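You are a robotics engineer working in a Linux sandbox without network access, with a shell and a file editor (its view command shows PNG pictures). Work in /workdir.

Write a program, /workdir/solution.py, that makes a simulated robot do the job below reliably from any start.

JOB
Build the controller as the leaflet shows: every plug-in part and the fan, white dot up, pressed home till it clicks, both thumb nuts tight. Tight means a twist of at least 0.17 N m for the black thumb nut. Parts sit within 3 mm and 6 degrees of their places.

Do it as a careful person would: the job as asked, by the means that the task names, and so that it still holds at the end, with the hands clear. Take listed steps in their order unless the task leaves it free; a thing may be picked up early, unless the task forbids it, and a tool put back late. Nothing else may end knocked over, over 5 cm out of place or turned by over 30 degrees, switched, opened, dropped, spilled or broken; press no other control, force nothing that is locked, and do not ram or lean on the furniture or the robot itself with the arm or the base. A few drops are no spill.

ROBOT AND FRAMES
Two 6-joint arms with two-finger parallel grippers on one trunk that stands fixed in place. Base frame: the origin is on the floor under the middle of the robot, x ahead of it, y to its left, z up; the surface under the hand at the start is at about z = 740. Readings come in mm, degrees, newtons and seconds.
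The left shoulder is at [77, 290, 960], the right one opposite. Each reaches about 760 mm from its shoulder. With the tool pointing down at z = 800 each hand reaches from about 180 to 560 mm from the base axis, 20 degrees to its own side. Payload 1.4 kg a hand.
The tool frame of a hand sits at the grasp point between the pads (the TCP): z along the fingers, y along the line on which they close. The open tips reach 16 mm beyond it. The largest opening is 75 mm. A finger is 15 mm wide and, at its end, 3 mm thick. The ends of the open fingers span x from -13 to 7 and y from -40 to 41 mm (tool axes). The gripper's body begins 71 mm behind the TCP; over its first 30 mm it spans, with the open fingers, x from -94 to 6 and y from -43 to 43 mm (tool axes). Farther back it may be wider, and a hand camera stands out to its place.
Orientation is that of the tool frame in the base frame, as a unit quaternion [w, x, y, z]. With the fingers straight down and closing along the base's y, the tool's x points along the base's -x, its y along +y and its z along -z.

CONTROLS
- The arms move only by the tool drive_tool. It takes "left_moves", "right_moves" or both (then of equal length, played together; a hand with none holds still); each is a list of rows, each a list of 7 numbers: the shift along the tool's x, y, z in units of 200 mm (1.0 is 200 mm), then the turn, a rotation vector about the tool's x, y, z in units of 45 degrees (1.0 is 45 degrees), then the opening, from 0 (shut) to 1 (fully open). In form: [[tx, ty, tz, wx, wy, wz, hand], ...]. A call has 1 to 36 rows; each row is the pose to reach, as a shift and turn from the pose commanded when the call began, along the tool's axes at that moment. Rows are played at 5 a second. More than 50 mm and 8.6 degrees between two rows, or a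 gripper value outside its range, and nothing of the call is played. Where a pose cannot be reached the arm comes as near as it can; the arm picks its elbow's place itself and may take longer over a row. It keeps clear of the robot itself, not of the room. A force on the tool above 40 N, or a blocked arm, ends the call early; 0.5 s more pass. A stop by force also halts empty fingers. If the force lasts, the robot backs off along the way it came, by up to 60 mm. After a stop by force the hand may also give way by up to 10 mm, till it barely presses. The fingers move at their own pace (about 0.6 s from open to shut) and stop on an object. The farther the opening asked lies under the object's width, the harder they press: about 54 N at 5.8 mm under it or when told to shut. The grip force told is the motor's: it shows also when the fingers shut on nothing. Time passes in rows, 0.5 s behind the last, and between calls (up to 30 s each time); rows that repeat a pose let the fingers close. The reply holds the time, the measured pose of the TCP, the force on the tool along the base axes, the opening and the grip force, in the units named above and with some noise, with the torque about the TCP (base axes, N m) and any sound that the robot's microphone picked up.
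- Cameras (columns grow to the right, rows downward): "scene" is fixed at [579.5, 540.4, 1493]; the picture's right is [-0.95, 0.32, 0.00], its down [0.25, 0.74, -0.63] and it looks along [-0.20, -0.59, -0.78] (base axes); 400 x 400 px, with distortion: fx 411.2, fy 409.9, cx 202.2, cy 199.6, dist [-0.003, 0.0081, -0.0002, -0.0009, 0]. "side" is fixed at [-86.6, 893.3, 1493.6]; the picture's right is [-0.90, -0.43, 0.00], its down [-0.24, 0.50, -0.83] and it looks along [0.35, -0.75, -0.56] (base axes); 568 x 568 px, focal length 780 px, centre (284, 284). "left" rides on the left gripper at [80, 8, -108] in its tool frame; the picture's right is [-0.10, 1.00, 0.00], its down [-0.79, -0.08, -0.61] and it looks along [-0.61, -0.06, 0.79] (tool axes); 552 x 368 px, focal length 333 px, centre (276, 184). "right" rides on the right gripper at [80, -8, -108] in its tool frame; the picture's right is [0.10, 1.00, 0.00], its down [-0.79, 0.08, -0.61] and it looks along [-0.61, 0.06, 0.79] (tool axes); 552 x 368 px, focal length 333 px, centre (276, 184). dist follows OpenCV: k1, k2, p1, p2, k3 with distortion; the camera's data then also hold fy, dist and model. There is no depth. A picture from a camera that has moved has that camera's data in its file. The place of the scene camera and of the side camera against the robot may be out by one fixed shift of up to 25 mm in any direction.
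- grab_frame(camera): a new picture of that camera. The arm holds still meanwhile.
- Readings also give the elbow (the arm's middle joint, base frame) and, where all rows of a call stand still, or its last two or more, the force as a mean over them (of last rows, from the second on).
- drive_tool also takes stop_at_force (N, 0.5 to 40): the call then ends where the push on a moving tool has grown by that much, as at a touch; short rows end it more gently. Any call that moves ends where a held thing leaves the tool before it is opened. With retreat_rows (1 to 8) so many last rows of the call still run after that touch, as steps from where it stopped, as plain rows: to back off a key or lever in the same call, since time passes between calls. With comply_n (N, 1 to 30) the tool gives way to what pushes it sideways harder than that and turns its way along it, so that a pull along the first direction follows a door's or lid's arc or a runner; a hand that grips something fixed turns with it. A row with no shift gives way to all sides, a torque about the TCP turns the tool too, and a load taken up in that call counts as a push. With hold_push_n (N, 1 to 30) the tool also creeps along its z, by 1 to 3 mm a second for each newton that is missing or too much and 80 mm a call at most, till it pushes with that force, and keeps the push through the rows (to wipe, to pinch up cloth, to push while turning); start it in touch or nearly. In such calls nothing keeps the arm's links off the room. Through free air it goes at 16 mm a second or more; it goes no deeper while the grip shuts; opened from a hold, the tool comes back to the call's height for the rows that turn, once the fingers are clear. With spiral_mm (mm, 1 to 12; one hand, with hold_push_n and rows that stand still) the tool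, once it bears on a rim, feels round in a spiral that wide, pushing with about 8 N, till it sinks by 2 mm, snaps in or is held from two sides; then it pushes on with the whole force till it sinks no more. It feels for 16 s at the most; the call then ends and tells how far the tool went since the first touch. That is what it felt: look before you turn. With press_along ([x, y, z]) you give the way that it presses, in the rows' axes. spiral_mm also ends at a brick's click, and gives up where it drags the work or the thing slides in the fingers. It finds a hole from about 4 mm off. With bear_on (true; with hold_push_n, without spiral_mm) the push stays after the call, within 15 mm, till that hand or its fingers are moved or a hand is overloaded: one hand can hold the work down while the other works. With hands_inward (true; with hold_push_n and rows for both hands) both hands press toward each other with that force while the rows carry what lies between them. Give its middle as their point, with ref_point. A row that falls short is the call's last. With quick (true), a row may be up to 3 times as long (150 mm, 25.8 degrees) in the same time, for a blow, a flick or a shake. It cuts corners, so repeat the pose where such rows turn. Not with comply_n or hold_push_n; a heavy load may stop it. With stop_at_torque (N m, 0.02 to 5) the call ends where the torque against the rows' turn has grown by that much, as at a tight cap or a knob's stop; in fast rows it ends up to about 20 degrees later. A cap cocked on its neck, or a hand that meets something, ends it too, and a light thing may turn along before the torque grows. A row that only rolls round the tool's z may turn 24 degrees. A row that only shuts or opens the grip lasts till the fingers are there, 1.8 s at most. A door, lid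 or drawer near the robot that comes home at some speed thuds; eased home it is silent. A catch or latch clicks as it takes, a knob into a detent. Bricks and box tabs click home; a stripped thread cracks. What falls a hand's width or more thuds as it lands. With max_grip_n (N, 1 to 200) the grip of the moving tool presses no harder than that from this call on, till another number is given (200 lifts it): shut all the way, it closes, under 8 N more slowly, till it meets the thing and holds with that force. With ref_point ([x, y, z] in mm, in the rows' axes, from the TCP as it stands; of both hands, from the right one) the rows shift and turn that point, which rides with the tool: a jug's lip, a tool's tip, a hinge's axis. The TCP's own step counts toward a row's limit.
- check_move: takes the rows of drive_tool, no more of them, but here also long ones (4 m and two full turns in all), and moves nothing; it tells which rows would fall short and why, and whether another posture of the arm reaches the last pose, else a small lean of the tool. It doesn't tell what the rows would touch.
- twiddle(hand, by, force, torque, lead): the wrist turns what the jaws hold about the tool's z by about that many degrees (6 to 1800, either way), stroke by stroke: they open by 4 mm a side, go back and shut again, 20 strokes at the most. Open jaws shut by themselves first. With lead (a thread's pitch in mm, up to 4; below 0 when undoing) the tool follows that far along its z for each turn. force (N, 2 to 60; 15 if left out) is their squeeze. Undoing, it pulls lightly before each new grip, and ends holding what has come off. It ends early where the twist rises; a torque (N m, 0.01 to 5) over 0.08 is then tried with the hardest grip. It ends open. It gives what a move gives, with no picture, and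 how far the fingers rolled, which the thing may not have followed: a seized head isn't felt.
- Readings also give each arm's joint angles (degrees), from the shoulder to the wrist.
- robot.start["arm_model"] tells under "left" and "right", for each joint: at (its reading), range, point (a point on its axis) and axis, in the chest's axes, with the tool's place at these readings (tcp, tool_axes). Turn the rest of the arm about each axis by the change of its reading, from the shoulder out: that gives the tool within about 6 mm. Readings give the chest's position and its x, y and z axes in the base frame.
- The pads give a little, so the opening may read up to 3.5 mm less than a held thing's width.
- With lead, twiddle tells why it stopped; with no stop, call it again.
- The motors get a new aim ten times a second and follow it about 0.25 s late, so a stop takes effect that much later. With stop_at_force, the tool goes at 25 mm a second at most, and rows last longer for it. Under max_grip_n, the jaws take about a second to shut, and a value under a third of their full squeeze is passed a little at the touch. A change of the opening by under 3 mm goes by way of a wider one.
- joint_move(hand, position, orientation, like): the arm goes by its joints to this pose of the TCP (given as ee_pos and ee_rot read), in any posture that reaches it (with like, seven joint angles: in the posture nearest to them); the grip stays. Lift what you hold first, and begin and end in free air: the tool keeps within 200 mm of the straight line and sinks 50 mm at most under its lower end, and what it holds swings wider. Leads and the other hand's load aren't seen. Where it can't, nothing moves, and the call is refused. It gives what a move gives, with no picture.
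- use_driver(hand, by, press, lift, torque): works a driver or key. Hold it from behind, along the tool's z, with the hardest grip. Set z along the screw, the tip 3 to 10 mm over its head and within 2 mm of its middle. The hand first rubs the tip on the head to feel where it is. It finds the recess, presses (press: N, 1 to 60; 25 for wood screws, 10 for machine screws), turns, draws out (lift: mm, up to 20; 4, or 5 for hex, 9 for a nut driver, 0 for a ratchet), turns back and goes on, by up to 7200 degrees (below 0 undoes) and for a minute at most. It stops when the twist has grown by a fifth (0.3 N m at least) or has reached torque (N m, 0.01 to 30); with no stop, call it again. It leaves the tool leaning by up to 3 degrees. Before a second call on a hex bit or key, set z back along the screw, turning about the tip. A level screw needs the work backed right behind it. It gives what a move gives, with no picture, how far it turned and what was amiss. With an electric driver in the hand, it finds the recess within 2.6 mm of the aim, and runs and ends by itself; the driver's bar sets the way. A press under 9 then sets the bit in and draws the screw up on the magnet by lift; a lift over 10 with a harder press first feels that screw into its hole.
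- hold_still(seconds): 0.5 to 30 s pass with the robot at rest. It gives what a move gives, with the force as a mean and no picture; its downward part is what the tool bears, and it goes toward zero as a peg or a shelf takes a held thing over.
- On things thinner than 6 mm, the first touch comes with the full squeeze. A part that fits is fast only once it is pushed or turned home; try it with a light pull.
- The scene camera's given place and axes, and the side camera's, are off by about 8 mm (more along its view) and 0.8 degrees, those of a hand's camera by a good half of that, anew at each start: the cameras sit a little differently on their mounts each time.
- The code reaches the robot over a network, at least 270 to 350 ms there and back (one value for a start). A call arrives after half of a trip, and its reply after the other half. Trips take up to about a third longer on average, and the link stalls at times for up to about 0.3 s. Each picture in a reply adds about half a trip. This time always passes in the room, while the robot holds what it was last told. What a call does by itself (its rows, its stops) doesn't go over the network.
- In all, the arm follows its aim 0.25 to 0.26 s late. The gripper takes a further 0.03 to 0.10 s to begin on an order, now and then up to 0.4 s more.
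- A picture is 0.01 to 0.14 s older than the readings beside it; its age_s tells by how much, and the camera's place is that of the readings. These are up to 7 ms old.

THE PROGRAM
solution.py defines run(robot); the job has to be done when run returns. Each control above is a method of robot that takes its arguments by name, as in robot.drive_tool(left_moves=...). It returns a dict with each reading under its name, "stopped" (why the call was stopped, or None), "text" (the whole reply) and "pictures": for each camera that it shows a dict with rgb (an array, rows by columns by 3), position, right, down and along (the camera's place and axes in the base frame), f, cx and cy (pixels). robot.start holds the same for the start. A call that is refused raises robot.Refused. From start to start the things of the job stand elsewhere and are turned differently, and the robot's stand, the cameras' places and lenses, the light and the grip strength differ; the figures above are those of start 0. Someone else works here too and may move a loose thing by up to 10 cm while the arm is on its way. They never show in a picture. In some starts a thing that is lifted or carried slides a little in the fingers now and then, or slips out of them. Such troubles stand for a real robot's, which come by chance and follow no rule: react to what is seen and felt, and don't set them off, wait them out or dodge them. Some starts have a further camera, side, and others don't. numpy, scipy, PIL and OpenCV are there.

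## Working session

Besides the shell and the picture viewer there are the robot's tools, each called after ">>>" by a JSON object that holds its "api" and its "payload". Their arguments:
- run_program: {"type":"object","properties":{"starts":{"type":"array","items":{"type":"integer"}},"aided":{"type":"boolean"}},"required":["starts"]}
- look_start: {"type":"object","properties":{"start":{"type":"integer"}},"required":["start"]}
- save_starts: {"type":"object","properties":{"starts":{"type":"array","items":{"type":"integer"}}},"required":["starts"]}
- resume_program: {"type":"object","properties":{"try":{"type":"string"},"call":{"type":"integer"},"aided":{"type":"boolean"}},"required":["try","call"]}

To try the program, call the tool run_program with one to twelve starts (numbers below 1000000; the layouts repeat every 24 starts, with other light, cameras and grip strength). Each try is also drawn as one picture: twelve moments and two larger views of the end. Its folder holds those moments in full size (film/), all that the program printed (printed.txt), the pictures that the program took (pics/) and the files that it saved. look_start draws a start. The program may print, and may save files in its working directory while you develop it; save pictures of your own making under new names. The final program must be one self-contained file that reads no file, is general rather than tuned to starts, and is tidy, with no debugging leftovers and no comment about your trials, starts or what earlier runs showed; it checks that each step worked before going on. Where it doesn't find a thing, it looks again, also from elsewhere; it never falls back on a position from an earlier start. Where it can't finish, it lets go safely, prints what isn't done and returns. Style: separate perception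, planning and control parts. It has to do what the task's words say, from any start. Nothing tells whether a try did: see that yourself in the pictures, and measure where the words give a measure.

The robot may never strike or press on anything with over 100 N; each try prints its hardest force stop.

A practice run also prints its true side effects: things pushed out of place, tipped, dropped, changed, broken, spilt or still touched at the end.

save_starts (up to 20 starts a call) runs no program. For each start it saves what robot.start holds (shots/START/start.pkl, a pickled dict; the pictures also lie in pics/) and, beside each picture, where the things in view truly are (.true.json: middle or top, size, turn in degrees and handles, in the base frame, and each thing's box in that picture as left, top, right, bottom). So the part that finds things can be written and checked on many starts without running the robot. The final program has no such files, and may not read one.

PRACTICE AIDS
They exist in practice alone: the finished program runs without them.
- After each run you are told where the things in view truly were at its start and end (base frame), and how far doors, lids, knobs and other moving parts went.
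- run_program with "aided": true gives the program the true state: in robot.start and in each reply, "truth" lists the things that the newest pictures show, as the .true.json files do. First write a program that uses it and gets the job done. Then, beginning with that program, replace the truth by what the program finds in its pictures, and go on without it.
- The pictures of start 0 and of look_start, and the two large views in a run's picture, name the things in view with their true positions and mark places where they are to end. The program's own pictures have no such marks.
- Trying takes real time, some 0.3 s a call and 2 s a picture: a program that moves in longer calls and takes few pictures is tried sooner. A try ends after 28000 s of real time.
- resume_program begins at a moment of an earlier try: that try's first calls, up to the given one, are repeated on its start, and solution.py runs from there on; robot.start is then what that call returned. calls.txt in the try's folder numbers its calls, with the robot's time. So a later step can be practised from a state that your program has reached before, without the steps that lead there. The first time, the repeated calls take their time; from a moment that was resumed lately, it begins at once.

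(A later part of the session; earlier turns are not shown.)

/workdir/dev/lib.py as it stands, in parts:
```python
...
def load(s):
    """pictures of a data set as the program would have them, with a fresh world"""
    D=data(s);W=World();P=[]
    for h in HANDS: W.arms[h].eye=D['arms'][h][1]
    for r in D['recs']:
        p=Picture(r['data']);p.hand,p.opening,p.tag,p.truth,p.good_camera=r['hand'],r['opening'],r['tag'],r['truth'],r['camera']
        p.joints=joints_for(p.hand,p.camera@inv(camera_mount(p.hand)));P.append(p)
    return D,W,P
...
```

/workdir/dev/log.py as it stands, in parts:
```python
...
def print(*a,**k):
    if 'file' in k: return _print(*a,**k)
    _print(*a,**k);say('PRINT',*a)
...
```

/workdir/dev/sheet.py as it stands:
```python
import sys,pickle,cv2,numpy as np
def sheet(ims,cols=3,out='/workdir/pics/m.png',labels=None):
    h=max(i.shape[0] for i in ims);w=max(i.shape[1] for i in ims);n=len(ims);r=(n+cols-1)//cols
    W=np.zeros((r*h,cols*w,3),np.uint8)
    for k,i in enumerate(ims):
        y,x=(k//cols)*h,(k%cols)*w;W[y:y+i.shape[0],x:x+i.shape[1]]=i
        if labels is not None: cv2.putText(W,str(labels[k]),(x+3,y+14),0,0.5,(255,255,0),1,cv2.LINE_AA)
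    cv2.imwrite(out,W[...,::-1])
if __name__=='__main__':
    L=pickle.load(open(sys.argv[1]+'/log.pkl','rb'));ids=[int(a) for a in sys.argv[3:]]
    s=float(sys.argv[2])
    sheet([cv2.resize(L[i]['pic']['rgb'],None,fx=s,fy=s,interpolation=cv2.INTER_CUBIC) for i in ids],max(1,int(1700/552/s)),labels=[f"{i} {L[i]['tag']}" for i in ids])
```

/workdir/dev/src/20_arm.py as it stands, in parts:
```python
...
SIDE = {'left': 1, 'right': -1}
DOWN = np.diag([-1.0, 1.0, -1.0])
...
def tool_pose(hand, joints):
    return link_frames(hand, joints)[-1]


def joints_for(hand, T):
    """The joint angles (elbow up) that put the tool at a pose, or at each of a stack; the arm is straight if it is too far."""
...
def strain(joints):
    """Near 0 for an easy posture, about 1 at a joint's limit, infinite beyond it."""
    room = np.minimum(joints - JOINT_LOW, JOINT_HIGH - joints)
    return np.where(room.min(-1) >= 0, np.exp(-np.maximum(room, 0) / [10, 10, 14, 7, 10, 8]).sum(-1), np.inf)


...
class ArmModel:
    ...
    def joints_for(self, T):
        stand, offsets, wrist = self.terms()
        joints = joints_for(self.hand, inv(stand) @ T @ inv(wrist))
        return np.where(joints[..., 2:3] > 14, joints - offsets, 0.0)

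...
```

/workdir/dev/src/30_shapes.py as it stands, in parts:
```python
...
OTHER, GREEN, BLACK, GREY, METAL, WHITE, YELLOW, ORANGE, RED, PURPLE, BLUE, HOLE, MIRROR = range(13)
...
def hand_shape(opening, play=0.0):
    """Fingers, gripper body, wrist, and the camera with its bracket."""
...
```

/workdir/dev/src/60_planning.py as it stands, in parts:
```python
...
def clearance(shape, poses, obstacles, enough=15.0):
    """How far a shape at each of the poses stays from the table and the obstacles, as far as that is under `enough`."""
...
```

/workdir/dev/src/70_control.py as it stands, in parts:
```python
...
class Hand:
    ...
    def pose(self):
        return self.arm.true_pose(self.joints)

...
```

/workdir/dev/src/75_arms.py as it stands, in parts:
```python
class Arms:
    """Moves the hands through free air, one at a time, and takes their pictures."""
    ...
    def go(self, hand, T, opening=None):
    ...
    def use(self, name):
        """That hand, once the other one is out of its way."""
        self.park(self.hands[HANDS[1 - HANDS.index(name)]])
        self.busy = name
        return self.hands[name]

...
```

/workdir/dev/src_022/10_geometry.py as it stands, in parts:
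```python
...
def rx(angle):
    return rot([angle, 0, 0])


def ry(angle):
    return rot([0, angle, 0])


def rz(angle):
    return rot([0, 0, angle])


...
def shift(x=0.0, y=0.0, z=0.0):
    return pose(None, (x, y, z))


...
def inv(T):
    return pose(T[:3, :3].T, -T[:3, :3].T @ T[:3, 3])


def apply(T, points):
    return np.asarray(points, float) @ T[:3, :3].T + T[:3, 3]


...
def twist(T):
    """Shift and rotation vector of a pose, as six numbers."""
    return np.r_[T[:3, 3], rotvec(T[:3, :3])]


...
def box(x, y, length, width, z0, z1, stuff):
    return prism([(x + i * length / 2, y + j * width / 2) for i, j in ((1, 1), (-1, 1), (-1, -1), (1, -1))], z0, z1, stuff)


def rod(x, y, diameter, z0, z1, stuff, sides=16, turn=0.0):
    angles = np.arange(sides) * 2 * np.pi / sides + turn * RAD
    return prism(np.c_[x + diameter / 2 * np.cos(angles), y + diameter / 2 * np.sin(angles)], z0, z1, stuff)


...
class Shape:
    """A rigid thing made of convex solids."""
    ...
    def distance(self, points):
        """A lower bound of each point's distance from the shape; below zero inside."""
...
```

```bash
cd /workdir/dev; cat src/30_shapes.py; cat aid.py log.py skip.py build.py q2.py
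```

```text
# ======================================================================================================================
# The things and the hand
# ======================================================================================================================

OTHER, GREEN, BLACK, GREY, METAL, WHITE, YELLOW, ORANGE, RED, PURPLE, BLUE, HOLE, MIRROR = range(13)

TABLE_TOP, MAT_THICKNESS, REST_HEIGHT = 740.0, 9.0, 8.0
PLUGS = {'processor': (42, 8), 'driver': (8, 16), 'fuse': (14, 4.4), 'relay': (13, 9), 'terminal': (12, 8)}
# The sockets on the board, in the leaflet's order.
SOCKETS = [('processor', -44, 34.3), ('driver', -66, -32), ('driver', -30, -32), ('driver', 6, -32),
           ('fuse', 54, 2.1), ('relay', 52, 36.3), ('terminal', 44, -36), ('terminal', 80, -36)]
PLUG_HEIGHT, SOCKET_HEIGHT, FRAME_HEIGHT = 6.5, 7.0, 6.0
POSTS = [(92, 6), (-92, 6)]
BASE_THICKNESS, POST_TOP, STANDOFF = 6.8, 71.5, 9.2
BOARD_THICKNESS, BRIDGE_THICKNESS = 1.6, 3.0
SPACER_LENGTH, NUT_HEIGHT = 44.5, 14.0


def dot(x, y, diameter, z, stuff, facing=1):
    return rod(x, y, diameter, z, z + 0.02 * facing, stuff, 12 if diameter < 12 else 24)


def board_solids():
    solids = [box(0, 0, 203.5, 111.6, -BOARD_THICKNESS, 0, GREEN), box(10, 10, 26, 26, 0, 20, MIRROR)]
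    for kind, x, y in SOCKETS:
        solids += walls(x, y, PLUGS[kind][0] + 5.45, PLUGS[kind][1] + 5.45, 2.2, 0, SOCKET_HEIGHT, BLACK, 0.75)
    return solids + [dot(x, y, 6.9, 0, HOLE) for x, y in POSTS]


def base_solids():
    solids = [box(0, 0, 216, 126, -BASE_THICKNESS, 0, GREY), box(0, -60.25, 216.05, 5.95, -4.5, 0.8, YELLOW)]
    solids += [rod(x, y, 7.8, 0, STANDOFF, METAL, 6, 30) for x in (-88.2, 0, 88.2) for y in (-47.2, 47.2)]
    solids += [rod(x, y, 11.6, 0, STANDOFF, METAL, 6, 30) for x, y in POSTS]
    return solids + [rod(x, y, 5.9, STANDOFF, POST_TOP - 1, METAL, 12) for x, y in POSTS]


def bridge_solids():
    solids = [box(0, 0, 204, 50, -BRIDGE_THICKNESS, 0, WHITE), dot(0, 0, 33.8, 0, OTHER)]
    return solids + [dot(x, 0, 7, 0, HOLE) for x, _ in POSTS] + walls(0, 0, 46.5, 46.5, 2.8, 0, FRAME_HEIGHT, WHITE, 0.8)


def holder_solids():
    """The empty holders that are fixed on the mat."""
    places = [('fuse', -50, -60), ('terminal', 0, -60), ('terminal', 50, -60), ('driver', -50, 0), ('driver', 0, 0),
              ('driver', 50, 0), ('processor', -20, 55), ('relay', 55, 55)]
    return [wall for kind, x, y in places
            for wall in walls(x, y, PLUGS[kind][0] + 17.5, PLUGS[kind][1] + 17.5, 8.25, 0, 6, BLACK, 0.75)]


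def plug_in(kind, *solids):
    return [box(0, 0, *PLUGS[kind], 0, PLUG_HEIGHT, BLACK), *solids]


def bore(diameter, length):
    return [dot(0, 0, diameter, length, HOLE), dot(0, 0, diameter, 0, HOLE, -1)]


class Kind:
    """A sort of thing. It looks the same in `turns` turns about its z.

    Each of `holds` names a block that the fingers may pinch: (axes to close along, x, y, length, width, bottom, top).
    Closing along the `weak_axis` gives a less steady hold."""

    def __init__(self, name, solids, count=1, turns=1, holds=(), colour=None, weak_axis=None):
        self.name, self.shape, self.count, self.colour = name, Shape(solids), count, colour
        self.holds, self.weak_axis = holds, weak_axis
        self.symmetries = np.array([pose(rz(360 * k / turns)) for k in range(turns)])
        self.round = turns > 4
        self.large = self.shape.radius > 60
        self.least_support = 0.33 if colour == WHITE else 0.5


KINDS = {kind.name: kind for kind in (
    Kind('holders', holder_solids()),
    Kind('base', base_solids()),
    Kind('board', board_solids(), holds=[('xy', 10, 10, 26, 26, 0, 20)], weak_axis='y'),
    Kind('bridge', bridge_solids(), turns=2, weak_axis='x',
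         holds=[('x', 0, 0, 46.5, 30, 0, FRAME_HEIGHT), ('y', 0, 0, 24, 50, -BRIDGE_THICKNESS, 0)]),
    Kind('processor', plug_in('processor', box(0, 0, 52, 22, PLUG_HEIGHT, 8.1, BLUE), box(6.5, 0, 30, 17.6, 8.1, 17.6, METAL),
                              box(-19.5, 0, 11.5, 11.5, 8.1, 17, METAL)),
         holds=[('y', 1, 0, 19, 17.6, 8.1, 17.6), ('y', 0, 0, 16, 22, PLUG_HEIGHT, 8.1), ('x', 0, 0, 52, 16, PLUG_HEIGHT, 8.1)], colour=BLUE),
    Kind('driver', plug_in('driver', box(0, 0, 16, 22, PLUG_HEIGHT, 8.1, PURPLE),
                           *[box(0, 4.2 * k, 13.7, 1.5, 8.1, 19.3, PURPLE) for k in range(-2, 3)]),
         3, 2, [('xy', 0, 0, 13.7, 18.3, 8.1, 19.3), ('xy', 0, 0, 16, 22, PLUG_HEIGHT, 8.1), ('xy', 0, 0, 8, 16, 0, PLUG_HEIGHT)], PURPLE),
    Kind('fuse', plug_in('fuse', box(0, 0, 19, 6, PLUG_HEIGHT, 19.6, RED)), 1, 2, [('xy', 0, 0, 19, 6, PLUG_HEIGHT, 19.6)], RED),
    Kind('relay', plug_in('relay', box(0, 0, 19, 15.5, PLUG_HEIGHT, 22, YELLOW)), 1, 2, [('xy', 0, 0, 19, 15.5, PLUG_HEIGHT, 22)], YELLOW),
    Kind('terminal', plug_in('terminal', box(0, 0, 16, 12.3, PLUG_HEIGHT, 21.6, ORANGE)),
         2, 2, [('xy', 0, 0, 16, 12.3, PLUG_HEIGHT, 21.6)], ORANGE),
    Kind('spacer', [rod(0, 0, 14, 0, SPACER_LENGTH, WHITE, 20), *bore(7, SPACER_LENGTH)],
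         2, 24, [('y', 0, 0, 2, 14, 20, SPACER_LENGTH)], WHITE),
    Kind('nut', [rod(0, 0, 24.9, 4, NUT_HEIGHT, BLACK, 12, 15), rod(0, 0, 14, 0, 4, BLACK, 12, 15), *bore(6.4, NUT_HEIGHT)],
         2, 24, [('y', 0, 0, 4, 23.7, 4, NUT_HEIGHT)], BLACK),
    Kind('fan', [box(0, 0, 39.4, 39.4, 0, 19.5, BLACK), dot(0, 0, 16.8, 19.5, WHITE)], 1, 4, [('y', 0, 0, 24, 39.6, 0, 19.5)], BLACK))}

# The mat with its two pegs, in the frame of the holders.
MAT = Shape([box(236, -36, 638, 278, -MAT_THICKNESS, 0, OTHER)] + [rod(x, -127, 6, 0, 13, OTHER, 6) for x in (-35, 25)])

# The leaflet's card and the room that it takes with its stand; x points away from its printed face.
CARD, STAND = (Shape([Solid(*[[(x, y, z) for x, z in ((0, 0), (139.4, 262.2), (back, bottom))] for y in (-210, 210)], WHITE)])
               for back, bottom in ((139, 259), (190, 0)))
# The slab that carries both arms, with the room that the robot keeps round it, in the base frame.
TRUNK = Shape([box(50, 0, 220, 900, 822, 905, BLACK)])

# Sections through a finger, from its tip: z, x from and to, y from and to (counted from half the opening).
FINGER = ((16, -4.5, 6.5, 0.15, 2.8), (-11.2, -28.1, 7.2, 0.5, 7.4), (-47, -74, 8.2, 1.7, 21.8), (-53, -96, 8.2, 1.7, 25),
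          (-67, -98, 8.2, 1.7, 25))
GRIPPER_FRONT = Shape([box(-60, 0, 80, 300, -90, -41, BLACK)])


def finger_solids(opening, play=0.0, sections=FINGER):
    """Both fingers, with the room that they sweep when each opens by `play` more."""
    solids = []
    for s in (1, -1):
        rings = [[(x, s * (opening / 2 + y), z) for x, y in ((x0, y0), (x1, y0), (x1, y1 + play), (x0, y1 + play))]
                 for z, x0, x1, y0, y1 in sections]
        solids += [Solid(a, b, BLACK) for a, b in zip(rings, rings[1:])]
    return solids


@functools.lru_cache(None)
def hand_shape(opening, play=0.0):
    """Fingers, gripper body, wrist, and the camera with its bracket."""
    camera = [(91, -99.5), (106, -118.5), (84, -136), (69, -116.5)]
    return Shape(finger_solids(opening, play) + [box(-44, 0, 104, 100, -101, -60, BLACK), rod(-44, 0, 70, -200, -101, BLACK, 8),
                                                 Solid(*[[(x, y, z) for x, z in camera] for y in (-23, 23)], BLACK),
                                                 box(30, 0, 80, 24, -128, -116, BLACK)])


import pickle, time
np.set_printoptions(precision=2, suppress=True, linewidth=170)
NAMES={'fan bridge':'bridge','main board':'board','controller base':'base','thumb nut':'nut','black fan':'fan','terminal':'terminal','processor':'processor','driver':'driver','fuse':'fuse','spacer':'spacer','relay':'relay'}
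def kind_of(x): return next((v for n,v in NAMES.items() if n in x['name']),None)
def truth_world(W,T):
    for x in T:
        k=KINDS[kind_of(x)];P=flat(0,0,0,x['yaw']);P[:3,3]=np.array(x['centre'])-P[:3,:3]@k.shape.middle
        P[2,3]={'board':758.6,'base':755.8,'bridge':760}.get(k.name,740 if x['foot_top_z'][0]<744 else 749)
        W.put(Thing(k,P),P,spread(1,1,.2,.2,.2,.7))
    if W.one('board'):
        b=W.one('board').pose;P=flat(b[0,3]-40,b[1,3]+237,749,-90);W.put(Thing(KINDS['holders'],P),P,spread(2,2,.01,.01,.01,1))
def brief(r,h):
    t=[l for l in r['text'].splitlines() if not any(l.startswith(k) for k in('left_','right_','chest','clock','truth'))]
    return f"t{r['clock']:.0f} pos{np.array(r[h+'_ee_pos'])} F{np.array(r[h+'_wrist_force'])} T{np.array(r[h+'_ft_torque'])} w{r[h+'_grip_width']} g{r[h+'_finger_force']} {r['stopped']} | "+' '.join(t)[:400]
import sys, os, traceback
LOG=open('log.txt','w');STATE=dict(calls=0,truth=None,job=None,pics=[],cpu=time.process_time())
def say(*a): print(*a,file=LOG,flush=True)
def short(r,h):
    t=' '.join(l for l in r['text'].splitlines() if not any(l.startswith(k) for k in('left_','right_','chest','clock','truth')))
    t=re.sub(r"(left|right) joints allow a turn about the tool's z of: \[[^]]*\]|stopped in row.*|the (left|right) tool went since the first touch:",'',t)
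    t=re.sub(r'stops so far: \d+, the hardest at','max',t)
    return f"F{np.round(r[h+'_wrist_force']).astype(int)} Tz{r[h+'_ft_torque'][2]} w{r[h+'_grip_width']} {re.sub(r'stopped in row|; the commanded.*','',r['stopped'] or '')} {' '.join(t.split())[:150]}"
def true_of(name,near):
    c=[x for x in STATE['truth'] or [] if kind_of(x)==name]
    return min(c,key=lambda x:np.linalg.norm(np.array(x['centre'])-near)) if c else None
def vs_truth(th,P=None):
    W=STATE['job'].world;P=th.pose if P is None else P;m=apply(P,th.shape.middle);x=true_of(th.kind.name,m)
    if not x: return ''
    return f" [err {(m-x['centre']).round(1)} y{0 if th.kind.round else wrap(yaw_of(P)-x['yaw'],360/len(th.kind.symmetries)):.0f} t{angle_between(P[:3,2],UP):.0f}/{x['tilt']:.0f}]"
def hook(cls,name,before=None,after=None):
    f=getattr(cls,name)
    def g(self,*a,**k):
        if before: before(self,*a,**k)
        r=f(self,*a,**k)
        if after: after(self,r,*a,**k)
        return r
    setattr(cls,name,g)
def _call(s,r,name,**k):
    STATE['calls']+=1
    h='left' if 'left_moves' in k else 'right'
    if (r['stopped'] and 'spiral_mm' not in k) or 'out of reach' in r['text'] or 'thud' in r['text']: say(f'   ! c{STATE["calls"]}',short(r,h))
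hook(Link,'call',after=_call)
def _picture(self,data=None):
    r=self.link.robot.grab_frame(camera=self.name);STATE['calls']+=1;STATE['truth']=r.get('truth');STATE['data']=r['pictures'][self.name]
    return _old_picture(self,STATE['data'])
_old_picture=Hand.picture;Hand.picture=_picture
def _observe(s,fits,p):
    if hasattr(p,'logged'): return
    p.logged=1;load=s.load_of(p.hand)
    d=STATE['data'];STATE['pics'].append(dict(call=STATE['calls'],hand=p.hand,opening=p.opening,camera=p.camera,truth=STATE['truth'],joints=p.joints,eye=s.arms[p.hand].eye,
        data={k:(np.asarray(v) if k!='rgb' else cv2.imencode('.png',np.asarray(v))[1]) for k,v in d.items() if k in('rgb','f','cx','cy','right','down','along','position')},
        things=[(t.kind.name,t.pose if not t.hand else p.camera@inv(s.arms[p.hand].eye)@t.grip,t.hand,t.built_in) for t in s.things]))
    say(f'   look#{len(STATE["pics"])-1} c{STATE["calls"]} {p.hand[0]}',' '.join(f'{"*" if t.hand else ""}{t.kind.name[:3]}{f.support*100:.0f}'+(f'/{f.surprise:.0f}' if f.surprise>9 else '') for t,f in fits.items()),
        vs_truth(load,p.camera@inv(s.arms[p.hand].eye)@load.grip) if load else '')
hook(World,'observe',after=_observe)
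hook(Finder,'identify',after=lambda s,r,pics,kind,pt,lean: lean and say(f'   identify {kind.name} {pt.round()} -> {r.middle.round()} merit {r.merit:.2f} tilt {angle_between(r.pose[:3,2],UP):.0f}'))
hook(Finder,'enter',after=lambda s,r,th,si,p=None: say(f'  enter {th.kind.name} {th.middle.round()} m{si.merit:.2f}',vs_truth(th)))
hook(Scout,'search',before=lambda s,th: say('  SEARCH',th.kind.name),after=lambda s,r,th: say('  search ->',r))
hook(Arms,'calibrate',after=lambda s,r,h: say('eye',h.name,twist(inv(camera_mount(h.name))@h.arm.eye)))
hook(Arms,'go',after=lambda s,r,h,T,o=None: h.miss(T)>10 and say(f'   go miss {h.miss(T):.0f}',T[:3,3].round(),h.joints.round()))
def _pick(s,tr):
    T=tr.thing.pose@tr.take@tr.grasp;say(f'  pick c{STATE["calls"]} {tr.hand} final={tr.final} w{tr.width} at{T[:3,3].round()} lean{angle_between(T[:3,2],-UP):.0f} q{s.world.arms[tr.hand].joints_for(T).round()} grasp{tr.grasp[:3,3].round(1)}'+f' open{tr.opening-tr.width:.0f}'+('' if tr.final else f' to{tr.target[:3,3].round()} tilt{angle_between(tr.target[:3,2],UP):.0f}'))
hook(Fitter,'pick',before=_pick)
hook(World,'take',after=lambda s,r,th,h,found,planned: say(f'   shut w{STATE["job"].arms.hands[h].width} off',twist(found@inv(planned))[:3].round(1),vs_truth(th)))
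def _push(s,r,force,*a,**k):
    J=STATE['job'];th=J.world.load_of(s.name);st=J.open_steps[0]
    if th:
        P=inv(st.goal(J.world))@s.pose@th.grip;say(f'    push{force} c{STATE["calls"]}',P[:3,3].round(1),'' if th.kind.round else f'y{wrap(yaw_of(P),90):.1f}',short(r,s.name))
hook(Hand,'push',after=_push)
def _play(s,r,aims,**k):
    J=STATE['job'];th=J.world.load_of(s.name)
    if th and th.kind.name=='nut' and ('stop_at_torque' in k or (len(aims)==3 and aims[0] is aims[1])):
        P=inv(J.open_steps[0].goal(J.world))@s.pose@th.grip;say(f'    turn{len(aims)}',P[:3,3].round(1),short(s.link.reply,s.name))
hook(Hand,'play',after=_play)
def _mounted(s,r,step,turn):
    say('   left at',twist(inv(step.goal(s.world)@r)@s.thing.pose).round(1),s.thing.confirmed,vs_truth(s.thing))
hook(Fitter,'mount',after=_mounted)
def _freeze(J):
    W=J.world;ix=lambda t:None if t is None else W.things.index(t)
    return dict(cov=W.cov,arms={h:(a.errors,a.eye) for h,a in W.arms.items()},last=W.last_joints,fix=[([(s.corners,s.stuff) for s in sh.solids],T) for sh,T in W.fixtures],
      rests=[(n,T) for n,(sh,T) in zip(('board','bridge'),W.rests)],left=len(J.open_steps),busy=J.arms.busy,hands={h:(x.opening,x.aim) for h,x in J.arms.hands.items()},
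      things=[(t.kind.name,t.pose,t.rows,ix(t.parent),t.seat,t.built_in,t.misses,t.failures) for t in W.things])
def thaw(W,C):
    W.cov,W.last_joints=C['cov'].copy(),dict(C['last'])
    for h,(e,y) in C['arms'].items(): W.arms[h].errors,W.arms[h].eye=e.copy(),y
    W.fixtures=[(Shape([Solid(c[:len(c)//2],c[len(c)//2:],st) for c,st in so]),T) for so,T in C['fix']];W.rests=[(KINDS[n].shape,T) for n,T in C['rests']]
    W.things=[Thing(KINDS[x[0]],x[1]) for x in C['things']]
    for t,x in zip(W.things,C['things']): t.rows,t.parent,t.seat,t.built_in,t.misses,t.failures=x[2],None if x[3] is None else W.things[x[3]],x[4],x[5],x[6],list(x[7])
def _attempt(s,step):
    say(f'== {step.kind.name} c{STATE["calls"]} t{s.arms.link.reply["clock"]:.0f} cpu{time.process_time()-STATE["cpu"]:.0f}')
    pickle.dump(_freeze(s),open(f'state{STATE["calls"]}.pkl','wb'))
hook(Job,'attempt',before=_attempt)
def _init(s,r,robot): STATE['job']=s;STATE['truth']=robot.start.get('truth')
hook(Job,'__init__',after=_init)
if 'RESUME' in globals():
    def _prepare(s):
        C=pickle.load(open(f'/workdir/runs/{RESUME[0]}/state{RESUME[1]}.pkl','rb'));thaw(s.world,C);STATE['calls']=RESUME[1]
        s.open_steps=LEAFLET[-C['left']:];s.arms.busy=C['busy'];s.arms.link.call('hold_still',seconds=.5)
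        for h,(o,a) in C['hands'].items(): s.arms.hands[h].opening,s.arms.hands[h].aim=o,a
    Job.prepare=_prepare
_run=run;_print=print
def print(*a,**k):
    if 'file' in k: return _print(*a,**k)
    _print(*a,**k);say('PRINT',*a)
def run(robot):
    try: _run(robot)
    except Exception: say(traceback.format_exc());_print(traceback.format_exc()[-600:])
    finally:
        say(f'END c{STATE["calls"]} t{STATE["job"].arms.link.reply["clock"]:.0f} cpu{time.process_time()-STATE["cpu"]:.0f}');pickle.dump(STATE['pics'],open('pics.pkl','wb'))
hook(Hand,'set_opening',after=lambda s,r,o,**k: o==0 and not STATE['job'].world.load_of(s.name) and say(f'   close w{s.width}'))
_install=Job.install
def _inst(s,step):
    try: _install(s,step)
    except Defeat as e:
        print('SKIP',step.kind.name,e)
        if step.parent!='board': raise
Job.install=_inst
Job.ATTEMPTS=8
import sys,glob
s=''.join(open(f).read() for f in sorted(glob.glob('/workdir/dev/src/*.py')))
for t in sys.argv[1:]: s+='\n\n'+open('/workdir/dev/'+t).read()
open('/workdir/solution.py','w').write(s.rstrip()+'\n')
compile(s,'solution','exec');print(len(s.splitlines()),'lines')
# plans the whole job offline in stored worlds
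from lib import *
exec(open('/workdir/dev/log.py').read().split('def _freeze')[1].join(['def _freeze','']).split('def _attempt')[0])
def plan(name,verbose=False):
    C=pickle.load(open(name,'rb'));W=World();thaw(W,C);W.fixtures[0]=(TRUNK,np.eye(4));PL=Planner(W);t0=time.time()
    for step in LEAFLET[-C['left']:]:
        loose=[t for t in W.of_kind(step.kind.name) if not t.built_in]
        if not loose: print('  missing',step.kind.name);continue
        th=loose[0]
        for k in range(5):
            t=time.time();tr=PL.transfer(th,step);t=time.time()-t
            if tr is None: print('  NO WAY',th.kind.name,th.middle.round(),'tilt %.0f'%angle_between(th.pose[:3,2],UP));break
            T=th.pose@tr.take@tr.grasp;E=tr.target@tr.leave@tr.grasp;q=W.arms[tr.hand].joints_for(np.array([T,E]))
            room=[clearance(hand_shape(tr.width,FINGER_PLAY),X[None],W.obstacles([th]),8)[0] for X in(T,E)]
            if verbose or not tr.final or k or strain(q).max()>1.2 or min(room)<0:
                print(f'  {th.kind.name} {th.middle.round()} tilt{angle_between(th.pose[:3,2],UP):.0f} {tr.hand} w{tr.width} lean{angle_between(T[:3,2],-UP):.0f}/{angle_between(E[:3,2],-UP):.0f} strain{strain(q).round(1)} room{np.round(room,1)}',
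                  'final' if tr.final else f'-> {tr.target[:3,3].round()} tilt{angle_between(tr.target[:3,2],UP):.0f}',f'{t:.0f}s')
            th.pose=tr.target@tr.leave
            if tr.final: break
        th.pose=step.goal(W);W.build_in(th,W.one(step.parent),step.seat)
    print(name,f'{time.time()-t0:.0f}s',flush=True)
if __name__=='__main__':
    for s in sys.argv[1:] or DATA: plan(f'/workdir/dev/w{s}.pkl' if str(s).isdigit() else s)
```

```bash
cd /workdir; ls dev runs | head -120 | tr '\n' ' '; grep -l check_move runs/*/calls.txt 2>/dev/null | head; grep -l check_move dev/*.py; grep -h "out of reach" runs/02[24]*/log.txt | head -20
```

```text
dev: aid.py base0.py board.pkl build.py cal0.pkl cal18.pkl cams.pkl cov.py cov2.py d0.py d1.py d2.py d3.py d4.py d5.py d6.py e1.py e2.py ed.py fingers.pkl k0.py l1.py lib.py lib_old.py log.py m1.py m10.py m11.py m12.py m13.py m14.py m15.py m16.py m2.py m3.py m4.py m5.py m6.py m7.py m8.py m9.py mask_005_start0_left.npy mask_005_start0_right.npy mask_006_start13_left.npy mask_006_start13_right.npy mask_006_start3_left.npy mask_006_start3_right.npy n1.py n2.py others.pkl p1.py p2.py pr.sh q1.py q2.py q3.py q4.py q5.py q6.py q7.py r1.py r2.py r3.py r4.py r5.py r6.py sh.sh sheet.py show_truth.py skip.py src src_022 src_old t1.py t10.py t11.py t12.py t2.py t3.py t4.py t5.py t6.py t7.py t8.py t9.py tj.py tr0.py v1.py w26.pkl w30.pkl w32.pkl w33.pkl w34.pkl w36.pkl w42.pkl w43.pkl w45.pkl w46.pkl  runs: 002_start1 004_start0 005_start0 006_start13 006_start3 007_start18 008_start3 009_start0 010_start0 011_start0 012_start0 013_start0 013_start7 014_start0 015_start0 016_start0 017_start0 018_start0 019_start26 runs/021_start0/calls.txt
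dev/t11.py
   ! c108 F[10  3 -3] Tz-1.03 w16.6  left hand out of reach, approached as far as the arm can: row 13 (row 13: the arm would meet the robot's body; short by 23.0 mm and 1.0 degrees)
   ! c110 F[ 2  2 -1] Tz-0.32 w16.6  left hand out of reach, approached as far as the arm can: row 1 (row 1: the arm would meet the robot's body; short by 8.0 mm and 1.0 degrees)
   ! c153 F[0 0 0] Tz0.01 w16.9  left hand out of reach, approached as far as the arm can: row 12 (row 12: the arm would meet the robot's body; short by 32.0 mm and 2.0 degrees)
   ! c155 F[-1  0  1] Tz-0.04 w16.6  left hand out of reach, approached as far as the arm can: row 1 (row 1: the arm would meet the robot's body; short by 9.0 mm and 1.0 degrees)
   ! c299 F[ 1  0 -2] Tz0.01 w0.0  left hand out of reach, approached as far as the arm can: row 7 (row 7: the arm would meet the robot's body; short by 1.0 mm and 4.0 degrees)
   ! c301 F[-1  0  0] Tz0.03 w0.0  left hand out of reach, approached as far as the arm can: row 1 (row 1: the arm would meet the robot's body; short by 16.0 mm and 6.0 degrees)
   ! c303 F[-1  0  1] Tz-0.01 w0.0  left hand out of reach, approached as far as the arm can: row 1 (row 1: the arm would meet the robot's body; short by 11.0 mm and 7.0 degrees)
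   ! c305 F[-2  0  0] Tz0.0 w0.0  left hand out of reach, approached as far as the arm can: row 1 (row 1: the arm would meet the robot's body; short by 9.0 mm and 7.0 degrees)
   ! c251 F[4 0 1] Tz-0.01 w18.0  left hand out of reach, approached as far as the arm can: row 13 (row 13: the arm would meet the robot's body; short by 3.0 mm and 0.0 degrees)
   ! c252 F[5 0 2] Tz0.02 w18.0  left hand out of reach, approached as far as the arm can: row 1 (row 1: the arm would meet the robot's body; short by 23.0 mm and 1.0 degrees)
   ! c254 F[ 3 -1  1] Tz-0.02 w18.0  left hand out of reach, approached as far as the arm can: row 1 (row 1: the arm would meet the robot's body; short by 25.0 mm and 1.0 degrees)
   ! c256 F[ 4 -1  0] Tz0.03 w18.0  left hand out of reach, approached as far as the arm can: row 1 (row 1: the arm would meet the robot's body; short by 26.0 mm and 2.0 degrees)
   ! c296 F[3 1 0] Tz-0.08 w18.0  left hand out of reach, approached as far as the arm can: row 13 (row 13: the arm would meet the robot's body; short by 6.0 mm and 0.0 degrees)
   ! c297 F[3 1 2] Tz-0.02 w18.0  left hand out of reach, approached as far as the arm can: row 1 (row 1: the arm would meet the robot's body; short by 21.0 mm and 0.0 degrees)
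   ! c299 F[3 1 2] Tz-0.03 w18.0  left hand out of reach, approached as far as the arm can: row 1 (row 1: the arm would meet the robot's body; short by 12.0 mm and 1.0 degrees)
   ! c301 F[3 1 2] Tz-0.02 w18.0  left hand out of reach, approached as far as the arm can: row 1 (row 1: the arm would meet the robot's body; short by 13.0 mm and 1.0 degrees)
   ! c303 F[ 2  0 -1] Tz-0.06 w18.0  left hand out of reach, approached as far as the arm can: row 2 (row 2: the arm would meet the robot's body; short by 11.0 mm and 0.0 degrees)
   ! c278 F[0 0 0] Tz-0.01 w21.9  left hand out of reach, approached as far as the arm can: row 13 (row 13: the arm would meet the robot's body; short by 4.0 mm and 10.0 degrees)
   ! c280 F[ 1  1 -1] Tz-0.03 w21.9  left hand out of reach, approached as far as the arm can: row 1 (row 1: the arm would meet the robot's body; short by 4.0 mm and 5.0 degrees)
   ! c726 F[ 0  2 -7] Tz0.09 w24.0  left hand out of reach, approached as far as the arm can: row 1 (row 1: joint 4 at its end (1 is at the shoulder); short by 5.0 mm and 0.0 degrees) st
```

```bash
cd /workdir; cat dev/t11.py; ls runs/021_start0; head -c 1500 runs/021_start0/printed.txt; grep -B3 -A3 "robot's body" runs/02[24]*/log.txt | grep -E "go miss|pick|robot's" | cut -c1-220 | head -50
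```

```text
def run(robot):
    A=Arms(robot);rng=np.random.default_rng(0);out=[]
    for name in HANDS:
        hand=A.use(name);A.go(hand,pose(DOWN,[380,100*SIDE[name],900]),20);s=SIDE[name];n=0
        while n<130:
            T=pose(rz(rng.uniform(-180,180))@rx(rng.uniform(-20,20))@ry(rng.uniform(-50,50))@DOWN,[rng.uniform(170,340),s*rng.uniform(-300,420),rng.uniform(755,860)])
            q=joints_for(name,T)
            if not np.isfinite(strain(q)): continue
            c=clearance(hand_shape(20),T[None],[(TRUNK,np.eye(4))],90)[0]
            room=min(TRUNK.distance(apply(T,hand_shape(20).points)).min(),200)
            if not -5<room<(70 if s*T[1,3]>-150 else 130): continue
            n+=1;q0=joints_for(name,hand.aim);mid=joints_for(name,shift(60,0,0)@T);mid=mid if np.isfinite(strain(mid)) else q
            way=[tool_pose(name,q0+(mid-q0)*k/4) for k in(1,2,3,4)]+[T]
            rows=[[*(twist(inv(hand.aim)@W)/([200]*3+[45]*3)).tolist(),.27] for W in way]
            try: r=robot.check_move(**{name+'_moves':rows})['text']
            except robot.Refused as e: r='REF '+str(e)
            out.append((name,T,q,room,r))
    pickle.dump(out,open('probe.pkl','wb'))
calls.txt
film
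film.png
pics
printed.txt
probe.pkl
solution.py
runs/022_start50/log.txt-  pick c99 left final=False w16.0 at[638. 101. 770.] lean32 q[19. 75. 36. 40. 99. 16.] grasp[11.7  0.  24.3] to[300. -20. 740.] tilt0
runs/022_start50/log.txt:   ! c108 F[10  3 -3] Tz-1.03 w16.6  left hand out of reach, approached as far as the arm can: row 13 (row 13: the arm would meet the robot's body; short by 23.0 mm and 1.0 degrees)
runs/022_start50/log.txt-   go miss 39 [290. -14. 789.] [ 57.  20. 134. -17. 112.  17.]
runs/022_start50/log.txt:   ! c110 F[ 2  2 -1] Tz-0.32 w16.6  left hand out of reach, approached as far as the arm can: row 1 (row 1: the arm would meet the robot's body; short by 8.0 mm and 1.0 degrees)
runs/022_start50/log.txt-  pick c142 left final=False w16.0 at[639.  92. 765.] lean40 q[ 22.  69.  53.  24. 106.  18.] grasp[10.3  0.  25.1] to[300. -20. 740.] tilt0
runs/022_start50/log.txt:   ! c153 F[0 0 0] Tz0.01 w16.9  left hand out of reach, approached as far as the arm can: row 12 (row 12: the arm would meet the robot's body; short by 32.0 mm and 2.0 degrees)
runs/022_start50/log.txt-   go miss 38 [293. -24. 792.] [ 62.  38.  92.  54. 129.  90.]
runs/022_start50/log.txt:   ! c155 F[-1  0  1] Tz-0.04 w16.6  left hand out of reach, approached as far as the arm can: row 1 (row 1: the arm would meet the robot's body; short by 9.0 mm and 1.0 degrees)
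runs/022_start51/log.txt:   ! c299 F[ 1  0 -2] Tz0.01 w0.0  left hand out of reach, approached as far as the arm can: row 7 (row 7: the arm would meet the robot's body; short by 1.0 mm and 4.0 degrees)
runs/022_start51/log.txt-   go miss 27 [202. 286. 825.] [  4.  -2. 145.  41.  91.  20.]
runs/022_start51/log.txt:   ! c301 F[-1  0  0] Tz0.03 w0.0  left hand out of reach, approached as far as the arm can: row 1 (row 1: the arm would meet the robot's body; short by 16.0 mm and 6.0 degrees)
runs/022_start51/log.txt-   go miss 138 [213. 349. 928.] [  4.  -2. 145.  41.  91.  20.]
runs/022_start51/log.txt:   ! c303 F[-1  0  1] Tz-0.01 w0.0  left hand out of reach, approached as far as the arm can: row 1 (row 1: the arm would meet the robot's body; short by 11.0 mm and 7.0 degrees)
runs/022_start51/log.txt-   go miss 170 [230. 350. 925.] [  4.  -2. 144.  41.  91.  20.]
runs/022_start51/log.txt:   ! c305 F[-2  0  0] Tz0.0 w0.0  left hand out of reach, approached as far as the arm can: row 1 (row 1: the arm would meet the robot's body; short by 9.0 mm and 7.0 degrees)
runs/022_start51/log.txt-   go miss 189 [249. 334. 925.] [  4.  -2. 144.  41.  91.  20.]
runs/022_start57/log.txt-  pick c242 left final=True w19.0 at[709. 210. 765.] lean50 q[ 7. 71. 55.  8. 95.  9.] grasp[ 0.   7.6 24.6]
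runs/022_start57/log.txt:   ! c251 F[4 0 1] Tz-0.01 w18.0  left hand out of reach, approached as far as the arm can: row 13 (row 13: the arm would meet the robot's body; short by 3.0 mm and 0.0 degrees)
runs/022_start57/log.txt-   go miss 12 [315.  16. 817.] [ 58.  23. 124.  13. 134.  62.]
runs/022_start57/log.txt:   ! c252 F[5 0 2] Tz0.02 w18.0  left hand out of reach, approached as far as the arm can: row 1 (row 1: the arm would meet the robot's body; short by 23.0 mm and 1.0 degrees)
runs/022_start57/log.txt:   ! c254 F[ 3 -1  1] Tz-0.02 w18.0  left hand out of reach, approached as far as the arm can: row 1 (row 1: the arm would meet the robot's body; short by 25.0 mm and 1.0 degrees)
runs/022_start57/log.txt:   ! c256 F[ 4 -1  0] Tz0.03 w18.0  left hand out of reach, approached as far as the arm can: row 1 (row 1: the arm would meet the robot's body; short by 26.0 mm and 2.0 degrees)
runs/022_start57/log.txt-   go miss 13 [703. 211. 790.] [ 6. 66. 61.  8. 94.  8.]
runs/022_start57/log.txt-  pick c286 left final=True w19.0 at[715. 208. 765.] lean50 q[ 6. 73. 52.  9. 93.  7.] grasp[ 0.   7.6 24.6]
runs/022_start57/log.txt:   ! c296 F[3 1 0] Tz-0.08 w18.0  left hand out of reach, approached as far as the arm can: row 13 (row 13: the arm would meet the robot's body; short by 6.0 mm and 0.0 degrees)
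runs/022_start57/log.txt-   go miss 12 [313.  16. 814.] [ 58.  24. 122.  14. 134.  63.]
runs/022_start57/log.txt:   ! c297 F[3 1 2] Tz-0.02 w18.0  left hand out of reach, approached as far as the arm can: row 1 (row 1: the arm would meet the robot's body; short by 21.0 mm and 0.0 degrees)
runs/022_start57/log.txt:   ! c299 F[3 1 2] Tz-0.03 w18.0  left hand out of reach, approached as far as the arm can: row 1 (row 1: the arm would meet the robot's body; short by 12.0 mm and 1.0 degrees)
runs/022_start57/log.txt:   ! c301 F[3 1 2] Tz-0.02 w18.0  left hand out of reach, approached as far as the arm can: row 1 (row 1: the arm would meet the robot's body; short by 13.0 mm and 1.0 degrees)
runs/022_start57/log.txt:   ! c303 F[ 2  0 -1] Tz-0.06 w18.0  left hand out of reach, approached as far as the arm can: row 2 (row 2: the arm would meet the robot's body; short by 11.0 mm and 0.0 degrees)
runs/022_start57/log.txt-   go miss 11 [709. 209. 786.] [ 6. 70. 53. 13. 92.  6.]
runs/022_start59/log.txt-  pick c277 left final=True w13.7 at[262. 403. 768.] lean0 q[-39.  15. 144.  24.  89.  78.] grasp[ 0.  -0.  28.1]
runs/022_start59/log.txt:   ! c278 F[0 0 0] Tz-0.01 w21.9  left hand out of reach, approached as far as the arm can: row 13 (row 13: the arm would meet the robot's body; short by 4.0 mm and 10.0 degrees)
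runs/022_start59/log.txt-   go miss 151 [262. 403. 808.] [-33.  -3. 141.  45.  84.  -7.]
runs/022_start59/log.txt:   ! c280 F[ 1  1 -1] Tz-0.03 w21.9  left hand out of reach, approached as far as the arm can: row 1 (row 1: the arm would meet the robot's body; short by 4.0 mm and 5.0 degrees)
runs/024_start69/log.txt-  pick c549 right final=True w23.7 at[ 256. -266.  763.] lean0 q[ 16.  15. 145.  17.  87. -42.] grasp[ 0.   0.  22.8] open8
runs/024_start69/log.txt:   ! c550 F[-1  0  0] Tz-0.05 w32.1  right hand out of reach, approached as far as the arm can: row 8 (row 8: the arm would meet the robot's body; short by 3.0 mm and 9.0 degrees)
runs/024_start69/log.txt-   go miss 122 [ 256. -266.  803.] [  5.  -9. 143.  43.  87.  16.]
runs/024_start69/log.txt:   ! c552 F[0 0 0] Tz0.02 w32.1  right hand out of reach, approached as far as the arm can: row 1 (row 1: the arm would meet the robot's body; short by 7.0 mm and 5.0 degrees)
runs/024_start69/log.txt:   ! c553 F[0 1 0] Tz0.02 w32.1  right hand out of reach, approached as far as the arm can: row 1 (row 1: the arm would meet the robot's body; short by 8.0 mm and 6.0 degrees)
runs/024_start69/log.txt:   ! c554 F[0 0 0] Tz-0.02 w32.1  right hand out of reach, approached as far as the arm can: row 1 (row 1: the arm would meet the robot's body; short by 7.0 mm and 6.0 degrees)
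runs/024_start69/log.txt:   ! c555 F[0 0 0] Tz-0.03 w32.1  right hand out of reach, approached as far as the arm can: row 1 (row 1: the arm would meet the robot's body; short by 8.0 mm and 6.0 degrees)
runs/024_start69/log.txt-  pick c642 right final=True w23.7 at[ 256. -267.  763.] lean0 q[ -1.  15. 146.  17.  87.  50.] grasp[ 0.   0.  22.8] open8
runs/024_start69/log.txt:   ! c643 F[0 0 0] Tz-0.02 w32.1  right hand out of reach, approached as far as the arm can: row 7 (row 7: the arm would meet the robot's body; short by 2.0 mm and 7.0 degrees)
runs/024_start69/log.txt-   go miss 119 [ 256. -267.  803.] [  9.  -8. 141.  44.  87.  -5.]
runs/024_start69/log.txt:   ! c645 F[1 1 0] Tz0.06 w32.1  right hand out of reach, approached as far as the arm can: row 1 (row 1: the arm would meet the robot's body; short by 7.0 mm and 5.0 degrees)
runs/024_start69/log.txt:   ! c646 F[0 1 0] Tz0.01 w32.1  right hand out of reach, approached as far as the arm can: row 1 (row 1: the arm would meet the robot's body; short by 7.0 mm and 6.0 degrees)
runs/024_start69/log.txt:   ! c647 F[0 1 0] Tz-0.02 w32.1  right hand out of reach, approached as far as the arm can: row 1 (row 1: the arm would meet the robot's body; short by 7.0 mm and 6.0 degrees)
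```

```bash
cd /workdir/dev; cat lib.py | head -20; timeout 100 python3 -c "
from lib import *
D=pickle.load(open('/workdir/runs/021_start0/probe.pkl','rb'))
for x in D[:14]: print(x[0],x[2].round(),round(float(x[3])),x[4][:400].replace('\n',' | '))
"
```

```text
import glob,sys,pickle,time
for _f in sorted(glob.glob('/workdir/dev/src/*.py')): exec(compile(open(_f).read(),_f,'exec'))
from sheet import sheet
from scipy.optimize import least_squares
np.set_printoptions(precision=2,suppress=True,linewidth=170)
def camT(p):
    R=np.array([p['right'],p['down'],p['along']]).T;u,_,v=np.linalg.svd(R)
    return pose(u@v,p['position'])
def zoom(pic,outs,Xs,s=3,pad=12,bb=None,gamma=.7,size=None):
    ats=[o.locate(X)[1] for o,X in zip(outs,Xs)]
    if bb is None:
        al=np.vstack(ats);lo=np.maximum(al.min(0)-pad,0).astype(int);hi=np.minimum(al.max(0)+pad,[551,367]).astype(int)
    else: lo,hi=np.array(bb[:2]).astype(int).clip(0),np.array(bb[2:]).astype(int)
    im=(255*(pic.rgb[lo[1]:hi[1],lo[0]:hi[0]].clip(0,255)/255)**gamma).astype(np.uint8)
    if size: s=min(size[0]/im.shape[1],size[1]/im.shape[0])
    im=cv2.resize(im,None,fx=s,fy=s,interpolation=cv2.INTER_CUBIC)
    for o,X,at in zip(outs,Xs,ats):
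        e=np.abs(o.misfit(X)[0]) if hasattr(o,'found') else np.zeros(len(at));t=o.trust if hasattr(o,'found') else np.ones(len(at))
        for p,ee,tt in zip(at,e,t):
            cv2.circle(im,tuple(int(v) for v in ((p-lo+.5)*s-.5)*16),16,(255,255,0) if ee<.6 and tt>.1 else (255,0,0),-1,cv2.LINE_AA,4)
left [ 58.  54.  61.  59. 101.  92.] 58 every row is in reach
left [ 60. -27. 157.  28.  91. -50.] -3 every row is in reach
left [ 47.  15. 118.  55. 106.  27.] 54 every row is in reach
left [ 68.  48. 104.  37. 132. -48.] 15 every row is in reach
left [-53.  40. 144.  32.  64.  32.] -2 left hand would fall short: row 5 (row 5: the arm would meet the robot's body; short by 29.0 mm and 0.0 degrees; no clear posture reaches the last pose from here; it does with the tool turned by [-30.0, -1.0, 0.0] degrees about the base axes)
left [ 62.  16. 130.  -5. 121.  10.] 22 every row is in reach
left [ 34.  37. 115.  57.  52.  54.] 23 every row is in reach
left [ 59.  69.  45.  42.  52. -47.] 104 every row is in reach
left [-49.  32. 149.   2.  49.  84.] 17 every row is in reach
left [ 32.   9. 137.  24.  70.  95.] 64 every row is in reach
left [-21.  30. 136.  41.  72.  53.] 54 every row is in reach
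left [ 23.  -8. 152.  -2.  90.  -6.] 39 every row is in reach
left [51. 51. 91. 83. 95. 23.] 39 every row is in reach
left [ 65.  69.  50.  77. 107. -65.] 69 every row is in reach
```

```bash
cd /workdir/dev; cat > t13.py <<'EOF'
def run(robot):
    A=Arms(robot);rng=np.random.default_rng(1);out=[]
    for name,count in (('left',300),('right',80)):
        hand=A.use(name);A.go(hand,pose(DOWN,[400,150*SIDE[name],920]),20);s=SIDE[name];n=0
        while n<count:
            T=pose(rz(rng.uniform(-180,180))@rx(rng.uniform(-25,25))@ry(rng.uniform(-50,50))@DOWN,[rng.uniform(120,300),s*rng.uniform(-250,520),rng.uniform(755,960)])
            line=np.array([shift(8*k,0,0)@T for k in range(22,-1,-1)])
            q=joints_for(name,line);ok=np.isfinite(strain(q))
            m=len(ok) if ok.all() else int(np.argmin(ok))
            if m<10: continue
            line,q=line[:m],q[:m]
            body=Shape([box(50,0,220,900,822,905,BLACK),rod(60,300,130,905,1010,BLACK),rod(60,-300,130,905,1010,BLACK)])
            room=clearance(hand_shape(20),line[[0,-1]]@np.eye(4)+0,[(body,np.eye(4))],90)
            room=[body.distance(apply(X,hand_shape(20).points)).min() for X in line[[0,-1]]]
            if room[0]<50 or room[1]>25: continue
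            n+=1;q0=joints_for(name,hand.aim)
            way=[tool_pose(name,q0+(q[0]-q0)*k/6) for k in range(1,7)]+list(line[1:])
            rows=[[*(twist(inv(hand.aim)@W)/([200]*3+[45]*3)).tolist(),.27] for W in way]
            try: r=robot.check_move(**{name+'_moves':rows})['text']
            except robot.Refused as e: r='REF '+str(e)
            out.append((name,np.array(way),r))
    pickle.dump(out,open('probe.pkl','wb'))
EOF
python3 build.py aid.py t13.py
```

```text
2268 lines
```

>>> {"api": "run_program", "payload": {"starts": [0], "aided": true}}

```text
start 0: the program ran to its end; ended at 169 s after 384 calls; force stops 0; side effects: none; picture: runs/025_start0/film.png
truly, at the start (base frame, mm): grey controller base middle [411.0, -73.0, 788.0], turned -90.0 degrees; green main board middle [551.0, -105.0, 768.0], turned -90.0 degrees; white spacer middle [350.0, 204.0, 771.0], turned 10.0 degrees; white spacer middle [318.0, -196.0, 762.0], turned 159.0 degrees; grey fan bridge middle [377.0, -309.0, 761.0], turned -90.0 degrees; processor module middle [325.0, 287.0, 749.0], turned -14.0 degrees; purple driver module middle [522.0, 210.0, 759.0], turned 82.0 degrees; purple driver module middle [607.0, 195.0, 759.0], turned 104.0 degrees; purple driver module middle [473.0, 159.0, 759.0], turned 160.0 degrees; yellow relay middle [358.0, 67.0, 760.0], turned -130.0 degrees; red fuse middle [375.0, 136.0, 759.0], turned -20.0 degrees; orange terminal middle [304.0, -67.0, 751.0], turned -30.0 degrees; orange terminal middle [439.0, 202.0, 760.0], turned 117.0 degrees; black thumb nut middle [573.0, -259.0, 756.0], turned -153.0 degrees; black thumb nut middle [583.0, -364.0, 756.0], turned 148.0 degrees; black fan middle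 [448.0, -271.0, 759.0], turned 37.0 degrees
truly, at the end (base frame, mm): grey controller base middle [411.0, -73.0, 788.0], turned -90.0 degrees; green main board middle [551.0, -105.0, 768.0], turned -90.0 degrees; white spacer middle [350.0, 204.0, 771.0], turned 10.0 degrees; white spacer middle [318.0, -196.0, 762.0], turned 159.0 degrees; grey fan bridge middle [377.0, -309.0, 761.0], turned -90.0 degrees; processor module middle [325.0, 287.0, 749.0], turned -14.0 degrees; purple driver module middle [522.0, 210.0, 759.0], turned 82.0 degrees; purple driver module middle [607.0, 195.0, 759.0], turned 104.0 degrees; purple driver module middle [473.0, 159.0, 759.0], turned 160.0 degrees; yellow relay middle [358.0, 67.0, 760.0], turned -130.0 degrees; red fuse middle [375.0, 136.0, 759.0], turned -20.0 degrees; orange terminal middle [304.0, -67.0, 751.0], turned -30.0 degrees; orange terminal middle [439.0, 202.0, 760.0], turned 117.0 degrees; black thumb nut middle [573.0, -259.0, 756.0], turned -153.0 degrees; black thumb nut middle [583.0, -364.0, 756.0], turned 148.0 degrees; black fan middle [448.0, -271.0, 759.0], turned 37.0 degrees
```

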